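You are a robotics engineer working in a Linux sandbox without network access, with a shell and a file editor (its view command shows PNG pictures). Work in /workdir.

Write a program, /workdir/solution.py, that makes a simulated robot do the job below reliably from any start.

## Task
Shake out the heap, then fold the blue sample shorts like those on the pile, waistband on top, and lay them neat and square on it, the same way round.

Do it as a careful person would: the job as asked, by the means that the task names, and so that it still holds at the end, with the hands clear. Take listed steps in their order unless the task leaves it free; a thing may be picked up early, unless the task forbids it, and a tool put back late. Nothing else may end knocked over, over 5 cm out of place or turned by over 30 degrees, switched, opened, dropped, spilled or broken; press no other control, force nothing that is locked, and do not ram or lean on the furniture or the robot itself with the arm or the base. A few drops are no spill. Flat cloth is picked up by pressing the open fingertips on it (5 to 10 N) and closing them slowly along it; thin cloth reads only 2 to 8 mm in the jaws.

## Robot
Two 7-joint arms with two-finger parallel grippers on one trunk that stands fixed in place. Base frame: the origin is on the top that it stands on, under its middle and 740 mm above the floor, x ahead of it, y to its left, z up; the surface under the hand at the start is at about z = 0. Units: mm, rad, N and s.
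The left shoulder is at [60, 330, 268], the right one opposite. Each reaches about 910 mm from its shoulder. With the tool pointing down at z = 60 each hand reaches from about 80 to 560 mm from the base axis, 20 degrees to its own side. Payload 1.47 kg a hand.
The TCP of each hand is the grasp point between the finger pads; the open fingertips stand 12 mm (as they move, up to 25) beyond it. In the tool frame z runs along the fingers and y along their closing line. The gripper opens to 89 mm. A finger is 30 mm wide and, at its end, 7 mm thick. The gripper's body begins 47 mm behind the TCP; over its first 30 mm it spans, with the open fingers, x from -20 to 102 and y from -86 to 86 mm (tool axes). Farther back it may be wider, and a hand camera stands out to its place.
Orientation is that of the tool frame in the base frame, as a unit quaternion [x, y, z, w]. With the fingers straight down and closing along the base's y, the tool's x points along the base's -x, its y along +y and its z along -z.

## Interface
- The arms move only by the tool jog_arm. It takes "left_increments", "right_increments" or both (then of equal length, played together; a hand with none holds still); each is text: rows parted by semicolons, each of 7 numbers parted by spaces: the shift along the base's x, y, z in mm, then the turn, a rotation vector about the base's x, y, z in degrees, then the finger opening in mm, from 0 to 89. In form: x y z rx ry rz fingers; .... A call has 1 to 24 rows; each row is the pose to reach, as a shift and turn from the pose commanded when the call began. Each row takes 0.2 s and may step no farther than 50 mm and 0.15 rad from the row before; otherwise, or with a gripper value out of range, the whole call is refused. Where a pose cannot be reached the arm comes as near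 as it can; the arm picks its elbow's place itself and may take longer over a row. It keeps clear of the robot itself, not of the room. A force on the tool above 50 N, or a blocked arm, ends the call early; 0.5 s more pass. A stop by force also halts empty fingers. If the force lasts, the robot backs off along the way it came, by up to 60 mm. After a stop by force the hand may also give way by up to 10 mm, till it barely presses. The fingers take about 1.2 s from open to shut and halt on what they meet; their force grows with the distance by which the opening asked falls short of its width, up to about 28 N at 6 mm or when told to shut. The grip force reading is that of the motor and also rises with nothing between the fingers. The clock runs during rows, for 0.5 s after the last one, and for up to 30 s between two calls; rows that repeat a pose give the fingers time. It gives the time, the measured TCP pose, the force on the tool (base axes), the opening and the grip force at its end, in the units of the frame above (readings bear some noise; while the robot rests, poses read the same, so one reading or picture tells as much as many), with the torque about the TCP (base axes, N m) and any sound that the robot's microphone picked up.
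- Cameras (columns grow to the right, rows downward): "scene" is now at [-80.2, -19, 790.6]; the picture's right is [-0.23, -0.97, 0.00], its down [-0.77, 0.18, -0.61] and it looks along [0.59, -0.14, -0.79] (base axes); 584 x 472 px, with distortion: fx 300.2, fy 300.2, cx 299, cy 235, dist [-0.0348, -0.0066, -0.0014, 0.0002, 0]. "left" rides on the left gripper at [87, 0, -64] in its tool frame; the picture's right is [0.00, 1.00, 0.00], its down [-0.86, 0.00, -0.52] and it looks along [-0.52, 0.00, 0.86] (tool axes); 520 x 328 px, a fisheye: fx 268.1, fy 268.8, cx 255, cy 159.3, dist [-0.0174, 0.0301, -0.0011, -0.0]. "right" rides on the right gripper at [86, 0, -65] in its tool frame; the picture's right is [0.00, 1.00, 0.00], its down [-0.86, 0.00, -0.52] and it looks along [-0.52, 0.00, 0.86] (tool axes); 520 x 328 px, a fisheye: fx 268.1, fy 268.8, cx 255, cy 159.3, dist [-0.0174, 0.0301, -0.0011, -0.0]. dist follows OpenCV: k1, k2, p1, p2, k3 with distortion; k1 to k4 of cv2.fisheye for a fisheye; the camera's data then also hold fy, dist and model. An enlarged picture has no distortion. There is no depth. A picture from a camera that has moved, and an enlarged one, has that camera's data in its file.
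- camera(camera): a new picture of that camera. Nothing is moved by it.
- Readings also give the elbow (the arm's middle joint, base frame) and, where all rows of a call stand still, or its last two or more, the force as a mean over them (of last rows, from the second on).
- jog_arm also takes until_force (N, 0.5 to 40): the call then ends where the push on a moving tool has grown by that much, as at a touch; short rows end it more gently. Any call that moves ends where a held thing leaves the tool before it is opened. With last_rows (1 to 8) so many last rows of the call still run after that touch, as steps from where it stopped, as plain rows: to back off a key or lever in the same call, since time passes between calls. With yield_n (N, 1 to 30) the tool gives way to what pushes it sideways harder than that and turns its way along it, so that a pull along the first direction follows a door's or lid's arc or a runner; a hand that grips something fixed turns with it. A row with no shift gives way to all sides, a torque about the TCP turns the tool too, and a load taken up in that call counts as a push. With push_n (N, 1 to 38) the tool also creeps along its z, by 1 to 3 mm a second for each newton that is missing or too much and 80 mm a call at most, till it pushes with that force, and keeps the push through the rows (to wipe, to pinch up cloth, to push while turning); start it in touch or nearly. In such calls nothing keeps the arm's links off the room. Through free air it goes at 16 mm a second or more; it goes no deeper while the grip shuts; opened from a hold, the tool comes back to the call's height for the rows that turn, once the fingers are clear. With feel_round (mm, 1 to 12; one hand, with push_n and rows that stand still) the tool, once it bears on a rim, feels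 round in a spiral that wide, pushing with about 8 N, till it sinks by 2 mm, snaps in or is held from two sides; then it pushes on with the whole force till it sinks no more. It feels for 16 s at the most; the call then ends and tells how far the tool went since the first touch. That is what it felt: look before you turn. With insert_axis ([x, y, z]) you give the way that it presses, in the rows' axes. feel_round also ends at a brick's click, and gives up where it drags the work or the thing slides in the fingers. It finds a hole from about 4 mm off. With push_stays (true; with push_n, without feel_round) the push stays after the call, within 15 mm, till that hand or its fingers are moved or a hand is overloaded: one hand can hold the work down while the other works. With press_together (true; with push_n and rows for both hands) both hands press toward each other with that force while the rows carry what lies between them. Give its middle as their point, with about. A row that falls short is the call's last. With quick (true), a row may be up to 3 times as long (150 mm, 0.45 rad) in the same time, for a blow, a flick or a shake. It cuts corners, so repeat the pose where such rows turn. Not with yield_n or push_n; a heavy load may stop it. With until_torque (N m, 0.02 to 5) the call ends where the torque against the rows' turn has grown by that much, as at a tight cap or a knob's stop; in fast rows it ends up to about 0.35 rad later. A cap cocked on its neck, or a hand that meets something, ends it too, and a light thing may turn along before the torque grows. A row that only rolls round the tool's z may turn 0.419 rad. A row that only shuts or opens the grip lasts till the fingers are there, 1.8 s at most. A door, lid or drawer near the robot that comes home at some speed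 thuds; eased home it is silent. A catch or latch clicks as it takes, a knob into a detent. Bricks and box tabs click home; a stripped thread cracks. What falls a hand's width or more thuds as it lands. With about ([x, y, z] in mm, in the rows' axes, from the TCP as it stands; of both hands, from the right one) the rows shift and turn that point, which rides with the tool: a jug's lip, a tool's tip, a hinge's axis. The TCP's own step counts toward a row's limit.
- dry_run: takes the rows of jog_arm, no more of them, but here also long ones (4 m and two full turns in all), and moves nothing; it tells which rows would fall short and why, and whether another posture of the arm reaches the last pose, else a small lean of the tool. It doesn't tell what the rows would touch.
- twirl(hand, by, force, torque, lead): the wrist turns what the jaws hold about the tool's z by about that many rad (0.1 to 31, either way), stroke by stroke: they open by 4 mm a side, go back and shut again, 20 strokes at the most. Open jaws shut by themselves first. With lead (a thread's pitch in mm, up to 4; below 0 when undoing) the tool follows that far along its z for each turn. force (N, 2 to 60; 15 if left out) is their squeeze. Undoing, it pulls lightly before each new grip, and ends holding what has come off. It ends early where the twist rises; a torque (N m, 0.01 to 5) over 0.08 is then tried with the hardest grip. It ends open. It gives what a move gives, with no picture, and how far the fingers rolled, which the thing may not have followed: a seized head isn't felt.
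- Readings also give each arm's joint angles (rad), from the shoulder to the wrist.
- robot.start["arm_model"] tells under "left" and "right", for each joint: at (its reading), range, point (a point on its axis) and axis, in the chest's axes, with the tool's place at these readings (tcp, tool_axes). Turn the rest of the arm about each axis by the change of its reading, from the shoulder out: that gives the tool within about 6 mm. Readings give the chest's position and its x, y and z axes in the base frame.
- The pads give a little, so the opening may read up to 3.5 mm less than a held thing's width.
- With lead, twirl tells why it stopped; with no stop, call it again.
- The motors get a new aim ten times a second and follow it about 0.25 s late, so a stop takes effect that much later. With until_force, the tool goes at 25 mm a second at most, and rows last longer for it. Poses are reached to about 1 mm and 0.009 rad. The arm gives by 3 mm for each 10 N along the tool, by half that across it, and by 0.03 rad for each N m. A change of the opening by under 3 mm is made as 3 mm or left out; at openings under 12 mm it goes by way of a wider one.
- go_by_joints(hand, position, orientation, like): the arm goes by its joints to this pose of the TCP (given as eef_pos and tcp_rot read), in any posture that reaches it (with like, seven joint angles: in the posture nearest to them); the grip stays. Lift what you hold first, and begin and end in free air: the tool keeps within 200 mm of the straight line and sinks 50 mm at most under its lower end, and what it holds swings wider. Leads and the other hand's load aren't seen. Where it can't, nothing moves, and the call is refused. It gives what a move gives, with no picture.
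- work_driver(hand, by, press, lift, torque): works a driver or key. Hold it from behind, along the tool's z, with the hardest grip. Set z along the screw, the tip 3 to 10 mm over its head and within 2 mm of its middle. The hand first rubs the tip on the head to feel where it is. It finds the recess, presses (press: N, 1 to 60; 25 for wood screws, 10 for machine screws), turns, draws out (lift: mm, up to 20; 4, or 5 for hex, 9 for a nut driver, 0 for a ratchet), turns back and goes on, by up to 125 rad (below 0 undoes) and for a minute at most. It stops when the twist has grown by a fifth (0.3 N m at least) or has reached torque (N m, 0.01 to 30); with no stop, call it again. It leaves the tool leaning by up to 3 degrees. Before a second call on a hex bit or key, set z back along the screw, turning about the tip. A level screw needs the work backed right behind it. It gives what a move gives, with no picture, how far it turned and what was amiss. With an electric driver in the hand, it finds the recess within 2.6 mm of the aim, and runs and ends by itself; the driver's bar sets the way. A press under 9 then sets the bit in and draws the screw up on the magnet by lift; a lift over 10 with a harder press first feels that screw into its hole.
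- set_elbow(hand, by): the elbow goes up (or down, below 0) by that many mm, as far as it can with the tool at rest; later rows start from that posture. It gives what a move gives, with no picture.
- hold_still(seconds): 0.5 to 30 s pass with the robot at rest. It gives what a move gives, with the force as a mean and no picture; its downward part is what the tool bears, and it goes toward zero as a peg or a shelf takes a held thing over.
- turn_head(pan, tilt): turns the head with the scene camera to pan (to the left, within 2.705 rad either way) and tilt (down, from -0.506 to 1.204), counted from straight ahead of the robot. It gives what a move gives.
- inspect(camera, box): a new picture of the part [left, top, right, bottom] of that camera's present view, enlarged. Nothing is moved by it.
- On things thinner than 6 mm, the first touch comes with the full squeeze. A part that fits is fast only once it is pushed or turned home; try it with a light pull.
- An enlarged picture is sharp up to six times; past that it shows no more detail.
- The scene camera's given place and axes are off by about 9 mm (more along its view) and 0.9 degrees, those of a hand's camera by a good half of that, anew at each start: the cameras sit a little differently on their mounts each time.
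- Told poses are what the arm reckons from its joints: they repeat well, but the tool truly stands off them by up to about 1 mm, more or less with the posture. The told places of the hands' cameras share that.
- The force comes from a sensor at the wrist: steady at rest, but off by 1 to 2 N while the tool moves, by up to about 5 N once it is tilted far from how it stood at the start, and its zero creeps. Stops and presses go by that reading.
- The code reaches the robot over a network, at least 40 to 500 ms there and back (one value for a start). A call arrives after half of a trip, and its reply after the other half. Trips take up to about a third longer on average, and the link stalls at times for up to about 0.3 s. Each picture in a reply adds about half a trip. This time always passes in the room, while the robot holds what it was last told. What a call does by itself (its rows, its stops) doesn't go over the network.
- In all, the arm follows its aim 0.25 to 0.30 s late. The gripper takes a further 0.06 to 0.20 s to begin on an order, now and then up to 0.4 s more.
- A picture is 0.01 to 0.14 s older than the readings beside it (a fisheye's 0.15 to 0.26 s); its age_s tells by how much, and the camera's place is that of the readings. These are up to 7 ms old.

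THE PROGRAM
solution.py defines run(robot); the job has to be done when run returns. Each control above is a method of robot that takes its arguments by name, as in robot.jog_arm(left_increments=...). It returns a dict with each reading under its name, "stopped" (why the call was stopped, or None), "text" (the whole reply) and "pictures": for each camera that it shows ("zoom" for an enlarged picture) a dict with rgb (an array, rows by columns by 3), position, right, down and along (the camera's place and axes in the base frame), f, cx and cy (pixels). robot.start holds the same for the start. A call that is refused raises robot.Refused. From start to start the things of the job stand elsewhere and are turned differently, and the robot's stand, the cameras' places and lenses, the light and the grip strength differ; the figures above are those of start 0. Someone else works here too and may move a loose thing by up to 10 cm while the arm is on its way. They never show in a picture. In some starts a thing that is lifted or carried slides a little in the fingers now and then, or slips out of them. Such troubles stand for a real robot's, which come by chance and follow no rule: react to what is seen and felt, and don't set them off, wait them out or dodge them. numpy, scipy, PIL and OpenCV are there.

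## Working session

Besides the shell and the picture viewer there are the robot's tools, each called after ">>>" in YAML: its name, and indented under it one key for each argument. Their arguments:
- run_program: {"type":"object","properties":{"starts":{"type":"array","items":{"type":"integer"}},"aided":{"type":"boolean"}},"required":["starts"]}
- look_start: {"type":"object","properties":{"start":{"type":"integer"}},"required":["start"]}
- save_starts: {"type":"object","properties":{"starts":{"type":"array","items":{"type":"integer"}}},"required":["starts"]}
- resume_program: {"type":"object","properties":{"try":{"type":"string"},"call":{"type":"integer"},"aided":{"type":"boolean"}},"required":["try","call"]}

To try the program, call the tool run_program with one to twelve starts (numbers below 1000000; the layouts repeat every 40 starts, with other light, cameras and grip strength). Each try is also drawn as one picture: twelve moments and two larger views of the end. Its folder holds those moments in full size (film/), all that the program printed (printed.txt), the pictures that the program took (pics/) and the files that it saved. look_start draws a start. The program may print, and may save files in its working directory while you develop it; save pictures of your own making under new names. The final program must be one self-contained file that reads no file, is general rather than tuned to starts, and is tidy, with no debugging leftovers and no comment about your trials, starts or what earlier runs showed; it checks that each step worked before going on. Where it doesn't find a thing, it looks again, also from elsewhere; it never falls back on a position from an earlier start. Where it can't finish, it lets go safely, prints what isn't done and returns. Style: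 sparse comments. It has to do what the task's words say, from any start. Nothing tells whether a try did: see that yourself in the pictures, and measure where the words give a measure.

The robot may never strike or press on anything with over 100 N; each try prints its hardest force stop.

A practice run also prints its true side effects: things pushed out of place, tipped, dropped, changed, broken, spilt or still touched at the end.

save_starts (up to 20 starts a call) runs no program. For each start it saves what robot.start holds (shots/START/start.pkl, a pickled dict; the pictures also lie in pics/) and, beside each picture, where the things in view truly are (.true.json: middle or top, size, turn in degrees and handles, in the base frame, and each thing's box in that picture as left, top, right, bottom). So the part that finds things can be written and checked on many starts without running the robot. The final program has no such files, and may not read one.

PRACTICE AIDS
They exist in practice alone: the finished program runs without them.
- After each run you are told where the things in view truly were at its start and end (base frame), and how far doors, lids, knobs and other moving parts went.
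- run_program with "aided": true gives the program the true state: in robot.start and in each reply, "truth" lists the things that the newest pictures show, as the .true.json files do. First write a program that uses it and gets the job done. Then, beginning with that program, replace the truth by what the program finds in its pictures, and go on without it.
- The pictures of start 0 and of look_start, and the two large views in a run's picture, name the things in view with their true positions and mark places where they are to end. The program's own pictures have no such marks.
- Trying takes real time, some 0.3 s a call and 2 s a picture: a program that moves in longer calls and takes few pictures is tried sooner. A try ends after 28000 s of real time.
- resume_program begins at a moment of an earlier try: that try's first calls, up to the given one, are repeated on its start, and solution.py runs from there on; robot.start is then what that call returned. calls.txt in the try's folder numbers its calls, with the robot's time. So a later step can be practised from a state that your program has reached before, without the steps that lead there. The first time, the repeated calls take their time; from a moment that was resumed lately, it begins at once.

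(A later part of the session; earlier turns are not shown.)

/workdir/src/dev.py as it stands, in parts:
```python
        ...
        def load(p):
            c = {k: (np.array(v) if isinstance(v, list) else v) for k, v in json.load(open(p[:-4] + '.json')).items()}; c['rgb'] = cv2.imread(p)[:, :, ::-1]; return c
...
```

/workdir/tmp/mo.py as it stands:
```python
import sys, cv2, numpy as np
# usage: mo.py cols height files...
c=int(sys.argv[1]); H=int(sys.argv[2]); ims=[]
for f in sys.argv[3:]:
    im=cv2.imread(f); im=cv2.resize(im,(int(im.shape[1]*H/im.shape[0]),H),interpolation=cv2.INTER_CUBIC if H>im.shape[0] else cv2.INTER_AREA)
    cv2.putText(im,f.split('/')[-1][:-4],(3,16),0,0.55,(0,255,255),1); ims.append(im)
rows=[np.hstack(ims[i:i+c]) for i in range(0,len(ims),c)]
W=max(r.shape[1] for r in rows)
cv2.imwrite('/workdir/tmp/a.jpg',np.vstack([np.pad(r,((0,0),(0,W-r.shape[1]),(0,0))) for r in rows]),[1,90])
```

View /workdir/tmp/a.jpg

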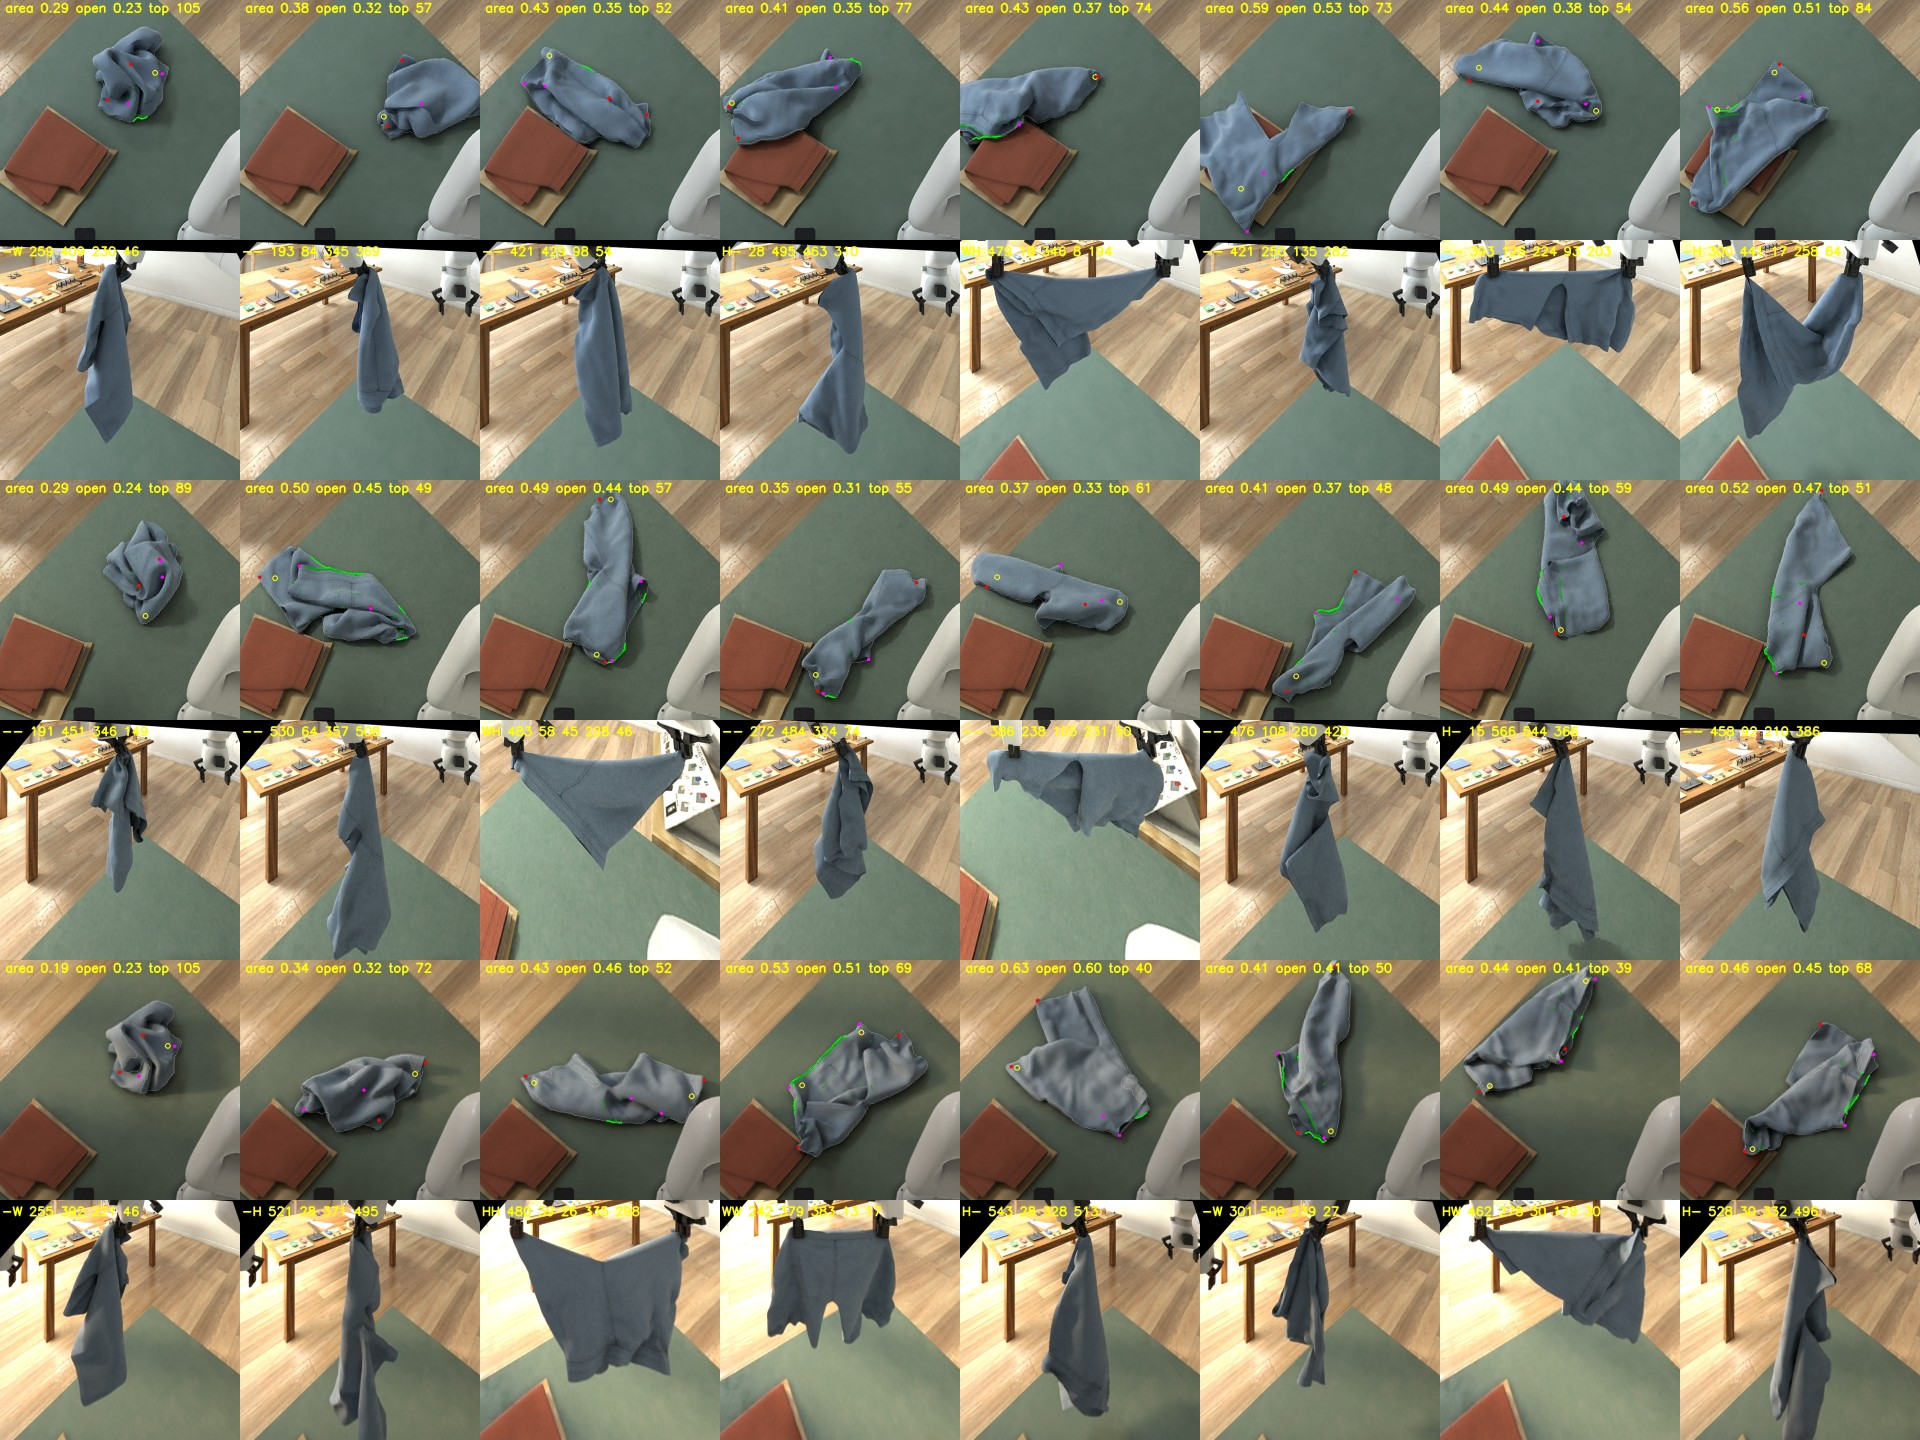

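```bash
cd /workdir; for s in 54 75 44 50 72; do echo "== $s"; grep -B3 -A7 "^widths" runs/034_start$s/log.txt | grep -vE "^(twists|arrange|   )" | sed -E 's/ err \[[^]]*\]//; s/ q .*//' | grep -E "^(r|widths)|^l" | cut -c1-110 | tail -9; done; cd runs; python3 ../tmp/mo.py 6 310 $(ls 034_start54/v*open.jpg 034_start54/v*half.jpg 034_start75/v*open.jpg 034_start75/v*half.jpg 034_start62/v*open.jpg  034_start62/v*lie.jpg 034_start69/v*open.jpg 034_start72/v*open.jpg 034_start72/v*half.jpg 034_start72/v*end.jpg 034_start44/v*end.jpg 034_start50/v*end.jpg | grep -vE "62/v(0|1[0-4]|1[89]|2)" ) 034_start69/v06_lie.jpg 034_start69/v05_lie.jpg 2>&1 | tail -1; ls 034_start69 034_start72 034_start62 | grep jpg | tr '\n' ' '
```

```text
== 54
r t187.0 [ 296. -153.   30.] face 24 [0. 1.] F [-1.  0.  8.] w 6.4 g 20.7
l t187.0 [581. -23.  30.] face 24 [ 0. -0.] F [-1. -0.  6.] w 4.0 g 26.7
widths waist 6.4 legs 4.0
l t189.0 [582. -24. 200.] face 24 [-0. -0.] F [-2. -1. -1.] w 4.0 g 28.4
r t189.0 [ 298. -151.  200.] face 24 [-21. -16.] F [ 1.  0. -0.] w 5.6 g 18.4
l t191.1 [499. 120. 380.] face 28 [0. 0.] F [-1. -0. -0.] w 4.0 g 28.0
r t191.1 [224. -27. 380.] face 28 [ -9. -16.] F [ 1. -0. -0.] w 5.6 g 18.1
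l t192.7 [530. 136. 382.] face 28 [-0.  0.] F [-2. -1. -1.] w 4.0 g 27.8
r t192.7 [194. -42. 381.] face 28 [ -9. -18.] F [ 2.  0. -0.] w 5.6 g 17.5
== 75
r t136.9 [ 231. -113.   30.] face 12 [-4. -1.] F [0. 1. 6.] w 7.6 g 22.9
l t136.9 [520. -54.  30.] face 11 [-0. -0.] F [-2.  2.  7.] w 3.6 g 28.3
widths waist 7.6 legs 3.6
l t138.6 [521. -55. 200.] face 11 [-0. -0.] F [-0. -0. -1.] w 3.6 g 27.9
r t138.6 [ 232. -112.  200.] face 12 [-5. -1.] F [ 0.  0. -1.] w 7.3 g 21.1
l t140.7 [450.  99. 380.] face 8 [0. 0.] F [-1. -1. -1.] w 3.6 g 27.8
r t140.7 [156.  57. 380.] face 8 [-0.  0.] F [ 0.  0. -1.] w 7.3 g 21.4
l t143.0 [491. 104. 380.] face 8 [0. 0.] F [-1. -0. -1.] w 3.6 g 28.2
r t143.0 [115.  52. 380.] face 8 [-0.  0.] F [ 1.  0. -1.] w 2.0 g 7.1
== 44
r t192.1 [493. -28.  30.] face 6 [ 0. -0.] F [ 0. -1.  6.] w 4.8 g 23.1
l t193.8 [172. -64.  28.] face 6 [ 0. -0.] F [-0. -1.  7.] w 5.6 g 22.9
widths waist 5.6 legs 4.8
l t195.3 [172. -64. 200.] face 6 [-0. -0.] F [ 0. -0. -1.] w 5.6 g 23.3
r t195.3 [494. -28. 200.] face 6 [ 0. -0.] F [-0.  0. -1.] w 4.8 g 23.1
l t197.9 [414. 170. 380.] face -52 [-0.  0.] F [ 0. -0. -0.] w 5.1 g 22.6
r t197.9 [613. -84. 380.] face -52 [5. 3.] F [ 0.  0. -1.] w 4.8 g 23.5
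l t199.4 [398. 193. 380.] face -52 [ 0. -0.] F [ 1. -2. -1.] w 5.1 g 22.9
r t199.4 [ 631. -107.  380.] face -52 [6. 3.] F [-2.  2. -1.] w 4.8 g 23.0
== 50
l t205.4 [503. -53.  31.] face 7 [ 0. -0.] F [-0.  0.  7.] w 4.7 g 28.0
r t206.9 [185. -89.  30.] face 7 [-8. -1.] F [-1.  2.  8.] w 5.3 g 28.1
widths waist 5.3 legs 4.7
l t208.6 [505. -55. 200.] face 7 [ 0. -0.] F [-0. -0.  0.] w 4.7 g 27.8
r t208.6 [186. -89. 200.] face 7 [-9. -1.] F [ 0. -0. -1.] w 5.3 g 28.0
l t210.7 [474. 132. 380.] face 8 [ 0. -0.] F [-0.  0. -0.] w 4.7 g 27.5
r t210.7 [156.  87. 380.] face 8 [-0.  0.] F [ 0. -0. -0.] w 5.3 g 28.4
l t212.4 [503. 136. 380.] face 8 [-0. -0.] F [-3. -0. -0.] w 4.7 g 28.2
r t212.4 [126.  83. 380.] face 8 [0. 0.] F [ 3.  1. -0.] w 5.3 g 28.0
== 72
r t340.3 [ 515. -122.   29.] face -9 [1. 0.] F [0. 1. 6.] w 6.8 g 13.2
widths waist 3.2 legs 6.8
l t342.1 [192. -77. 200.] face -8 [-0.  0.] F [ 1. -0. -0.] w 3.2 g 20.2
r t342.1 [ 515. -122.  200.] face -9 [0. 0.] F [-0.  0. -1.] w 6.4 g 12.4
l t344.8 [414. 140. 380.] face -52 [-0. -0.] F [ 0. -0.  0.] w 3.2 g 20.0
r t344.8 [ 615. -117.  380.] face -52 [4. 2.] F [-0.  1. -1.] w 6.4 g 12.6
l t346.7 [399. 163. 380.] face -52 [ 0. -0.] F [ 2. -2.  0.] w 3.2 g 19.6
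r t346.7 [ 632. -137.  380.] face -52 [5. 2.] F [-1.  2. -1.] w 6.4 g 12.3
AttributeError: 'NoneType' object has no attribute 'shape'
v01_lie.jpg v02_hang.jpg v03_lie.jpg v04_lie.jpg v05_hang.jpg v06_lie.jpg v07_hang.jpg v08_lie.jpg v09_hang.jpg v10_lie.jpg v11_hang.jpg v12_lie.jpg v13_hang.jpg v14_lie.jpg v15_hang.jpg v16_open.jpg v17_lie.jpg v18_lie.jpg v19_lie.jpg v20_hang.jpg v21_lie.jpg v22_hang.jpg v01_lie.jpg v02_hang.jpg v03_lie.jpg v04_hang.jpg v05_lie.jpg v06_hang.jpg v07_lie.jpg v08_hang.jpg v09_open.jpg v10_lie.jpg v11_hang.jpg v12_lie.jpg v13_hang.jpg v14_open.jpg v15_lie.jpg v16_hang.jpg v01_lie.jpg v02_hang.jpg v03_lie.jpg v04_hang.jpg v05_lie.jpg v06_hang.jpg v07_lie.jpg v08_hang.jpg v09_lie.jpg v10_hang.jpg v11_open.jpg v12_lie.jpg v13_hang.jpg v14_lie.jpg v15_hang.jpg v16_open.jpg v17_open.jpg v18_half.jpg v19_end.jpg 
```

```bash
cd /workdir/runs; python3 ../tmp/mo.py 6 310 $(ls 034_start54/v*open.jpg 034_start54/v*half.jpg 034_start75/v*open.jpg 034_start75/v*half.jpg) 034_start62/v1[67]*.jpg 034_start69/v05_lie.jpg 034_start69/v{09,10,14}*.jpg 034_start72/v{11,12,16,17,18,19}*.jpg 034_start44/v*end.jpg 034_start50/v*end.jpg  034_start50/v*open.jpg 034_start50/v*half.jpg
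```

```text
(no output)
```

View /workdir/tmp/a.jpg

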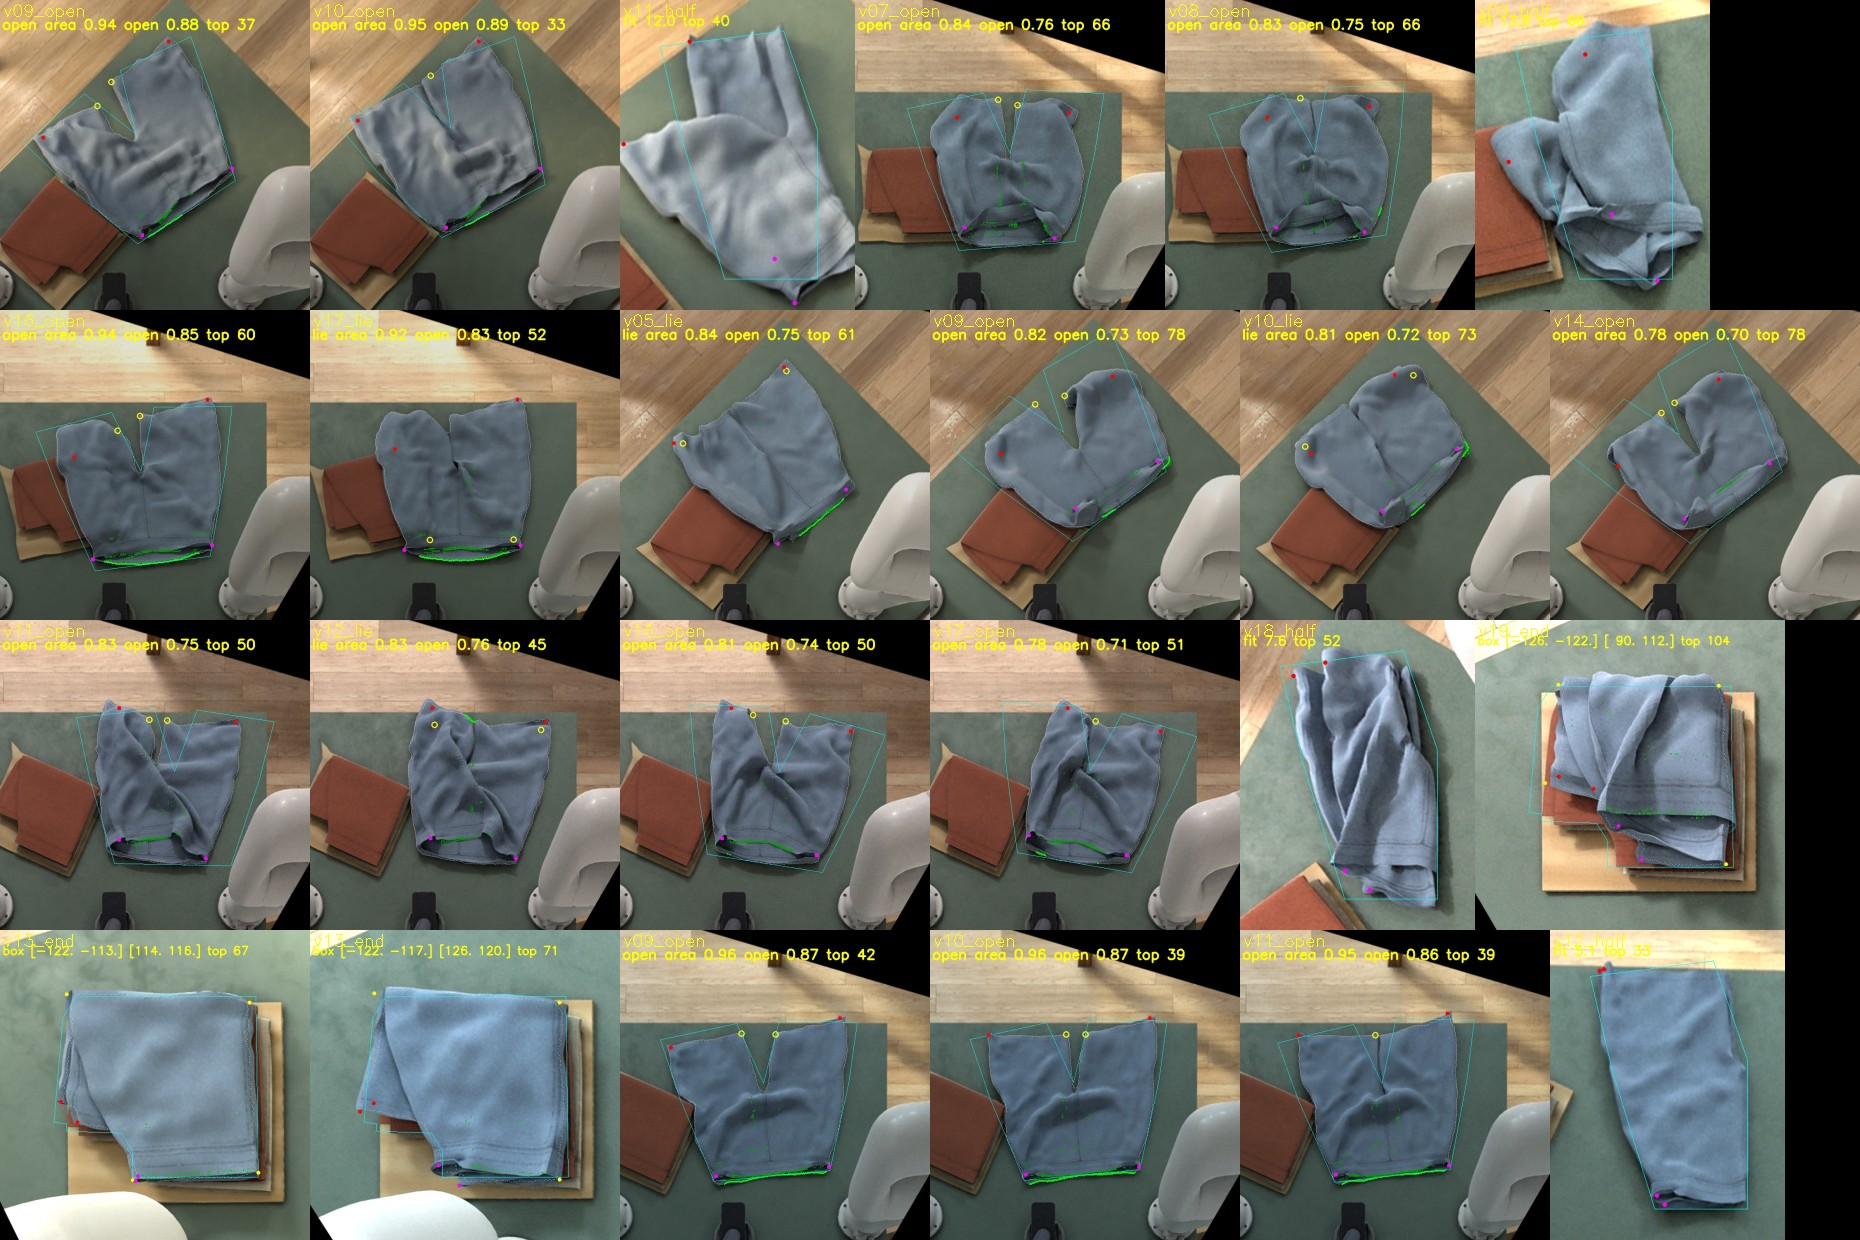

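```bash
cd /workdir; python3 - <<'E'
import pickle,numpy as np
d=pickle.load(open('shots/0/start.pkl','rb'))
m=d['arm_model']
for h in ('left','right'):
    print(h)
    js=m[h]['joints'] if 'joints' in m[h] else m[h]
    print(js if not isinstance(js,list) else '\n'.join(str(j) for j in js))
E
grep -E "^[lr] t" runs/034_start50/log.txt | sed -n 5,22p | cut -c1-150; cat start0/pics/000_left.json
```

```text
left
{'at': [0.88226, -0.10437, 0.06318, 1.75057, 0.00698, 1.49557, -2.19685], 'range': [[-3.05433, 3.05433], [-2.02458, 2.05949], [-3.05433, 3.05433], [-0.05236, 3.15905], [-3.05433, 3.05433], [-1.65806, 3.10669], [-3.05433, 3.05433]], 'point': [[60.0, 330.0, 0.0], [60.0, 330.0, 0.0], [40.6, 353.6, 291.4], [71.2, 311.2, 296.9], [274.4, 29.5, 348.3], [274.4, 29.5, 348.3], [318.9, -32.1, 251.3]], 'axis': [[0.0, 0.0, -1.0], [0.7721, 0.6355, 0.0], [0.0662, -0.0805, -0.9946], [0.8105, 0.5858, 0.0066], [-0.5845, 0.8079, 0.0754], [0.8102, 0.5862, -0.0004], [0.0005, 0.0, 1.0]], 'slides': [False, False, False, False, False, False, False], 'tcp': [318.8, -32.1, 101.5], 'tool_axes': [[-1.0, -0.0003, 0.0005], [-0.0003, 1.0, 0.0], [-0.0005, 0.0, -1.0]]}
right
{'at': [-1.2521, -0.37036, 0.77877, 2.12058, 0.27105, 1.30236, 2.55848], 'range': [[-3.05433, 3.05433], [-2.02458, 2.05949], [-3.05433, 3.05433], [-0.05236, 3.15905], [-3.05433, 3.05433], [-1.65806, 3.10669], [-3.05433, 3.05433]], 'point': [[60.0, -330.0, 0.0], [60.0, -330.0, 0.0], [26.8, -229.3, 273.2], [72.7, -250.8, 286.7], [376.4, -426.0, 267.1], [376.4, -426.0, 267.1], [439.9, -467.4, 170.0]], 'axis': [[0.0, 0.0, 1.0], [0.9496, 0.3133, 0.0], [-0.1134, 0.3437, 0.9322], [0.4708, 0.8448, -0.2542], [0.8052, -0.5292, -0.2674], [0.5501, 0.8351, 0.0039], [0.0003, 0.0044, -1.0]], 'slides': [False, False, False, False, False, False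, False], 'tcp': [440.0, -466.7, 20.2], 'tool_axes': [[-1.0, -0.0005, -0.0003], [-0.0005, 1.0, 0.0044], [0.0003, 0.0044, -1.0]]}
r t16.0 [ 430. -150.  220.] err [-0.  0. -0.] face 26 [-0. -0.] F [0. 0. 0.] w 88.7 g 0.1 q 0.1 -0.2 0.3 2.3 0.1 1.1 -0.1  15s
l t18.7 [450. 420. 380.] err [ 0.  0. -0.] face 13 [-0.  0.] F [-0.  0.  0.] w 88.7 g 0.0 q -0.1 -0.2 -0.1 1.9 -0.0 1.5 0.0  19s
r t18.7 [ 640. -440.  380.] err [ 0. -1.  0.] face -11 [ 3. -1.] F [-0.  0.  0.] w 88.7 g 0.0 q -0.2 0.4 0.0 1.1 -0.0 1.6 0.0  19s
l t23.3 [ 352. -101.   70.] err [-1. -1.  0.] face -113 [0. 0.] F [-0.  0.  0.] w 44.0 g 0.1 q 0.6 0.4 0.4 2.0 -0.2 0.8 -0.8 el-381 30s
l t24.4 [ 352. -101.   30.] err [1. 1. 0.] face -113 [0. 0.] F [-0. -0.  1.] w 44.0 g 0.1 q 0.6 0.5 0.4 2.0 -0.3 0.7 -0.8 el-396 36s
l t32.8 [ 353. -101.   30.] err [ 1. -2. -1.] face -112 [ 0. -0.] F [ 0. -1.  6.] w 5.9 g 10.1 q 0.6 0.5 0.4 2.0 -0.3 0.7 -0.8 el-397 92s
l t35.0 [ 354. -103.   29.] err [-0.  0. -0.] face -112 [ 0. -0.] F [-1.  0.  8.] w 4.7 g 27.9 q 0.6 0.5 0.4 2.0 -0.3 0.6 -0.8 el-396 109s
l t36.5 [ 353. -102.  200.] err [-1.  1. -4.] face -112 [-0.  0.] F [-0.  0. -0.] w 4.3 g 27.6 q 0.6 0.2 0.5 1.9 -0.1 1.1 -0.9 el-340 122s
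l t38.8 [370. -35. 600.] err [-0.  0. -0.] face -113 [ 16. -18.] F [-0. -0. -2.] w 4.3 g 27.6 q 0.5 -0.0 0.4 1.1 0.0 1.6 -1.1 el-285 148s
l t41.4 [370. -35. 600.] err [0. 0. 0.] face -113 [ 16. -18.] F [-1.  0. -2.] w 4.3 g 27.8 q 0.5 -0.0 0.4 1.1 0.0 1.6 -1.1 el-286 177s
l t48.1 [525. 277. 600.] err [ 1. -1.  0.] face 114 [22. -2.] F [-0.  0. -2.] w 4.3 g 27.5 q -0.0 -0.0 0.1 1.1 0.0 1.7 2.1 el-302 234s
l t51.1 [ 361. -174.   95.] err [1. 0. 0.] face 61 [-0. -0.] F [-0.  1.  0.] w 4.0 g 28.0 q 0.6 0.6 0.5 1.7 -0.4 0.9 2.3 el-413 256s
l t52.4 [ 340. -230.   33.] err [ 0. -0.  1.] face 56 [0. 0.] F [-0.  1.  4.] w 4.0 g 28.1 q 0.8 0.8 0.5 1.5 -0.4 0.9 2.3 el-423 265s
l t55.0 [ 340. -230.   34.] err [-1.  0. -1.] face 56 [0. 0.] F [-0.  0.  0.] w 49.9 g 0.1 q 0.8 0.8 0.5 1.5 -0.4 0.9 2.3 el-423 279s
l t57.5 [450. 420. 380.] err [-0.  0.  0.] face 13 [-0.  0.] F [-0.  0.  0.] w 88.7 g 0.0 q -0.0 -0.3 -0.2 1.9 -0.0 1.5 0.0 el-235 286s
l t61.3 [486. 206.  70.] err [-0. -1.  0.] face 58 [0. 0.] F [-0.  0.  0.] w 43.7 g 0.1 q 0.1 0.2 0.2 2.3 -0.1 0.6 1.3 el-361 293s
l t62.5 [486. 206.  30.] err [ 0. -0.  0.] face 58 [-0.  0.] F [-0.  0.  1.] w 43.7 g 0.1 q 0.1 0.3 0.2 2.3 -0.1 0.5 1.4 el-389 296s
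l t71.0 [487. 206.  30.] err [ 2.  0. -3.] face 58 [-0. -0.] F [-2.  0.  8.] w 4.7 g 6.2 q 0.1 0.3 0.2 2.3 -0.1 0.5 1.4 el-392 345s
{"position": [231.8, -31.5, 433.1], "right": [-0.0, 1.0, 0.0014], "down": [0.8563, -0.0007, 0.5165], "along": [0.5165, 0.0012, -0.8563], "f": 268.1, "cx": 255.0, "cy": 159.3, "fy": 268.8, "dist": [-0.0174, 0.0301, -0.0011, -0.0], "model": "fisheye", "age_s": 0.227}
```

```bash
cd /workdir; ls; ls src tmp; wc -l src/*.py; cat build.sh
```

```text
__pycache__
build.sh
pics
runs
shots
solution.py
src
start0
tmp
src:
a_geom.py
b_vision.py
c_motion.py
d_room.py
dev.py
e_job.py

tmp:
a.jpg
a1.jpg
a2.jpg
b.jpg
col.py
e1.py
ed.py
el.py
fake.py
g1.py
geo.py
hc.py
kin.py
l3.py
l4.py
lay.py
lay2.py
lib0.py
lib1.py
lw.py
m0.jpg
m12.jpg
m2.py
m24.jpg
m36.jpg
mo.py
mont.py
o
off.py
p1.py
pl.py
pol.py
pr.py
rt.py
rv.py
seq.py
sh.sh
shapes.pkl
src_029
src_032
src_033
st.py
sum.sh
t1.py
t2.py
t3.py
t4.py
t5.py
t6.py
v.sh
wb.py
wg.py
ww.py
x1.py
x2.py
x3.py
z.py
   74 src/a_geom.py
  380 src/b_vision.py
  325 src/c_motion.py
  127 src/d_room.py
  153 src/dev.py
  431 src/e_job.py
 1490 total
#!/bin/bash
# usage: build.sh [extra files...]  (dev build)
cd /workdir; cat src/a_geom.py src/dev.py src/b_vision.py src/c_motion.py src/d_room.py src/e_job.py "$@" > solution.py; python3 -m py_compile solution.py
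```

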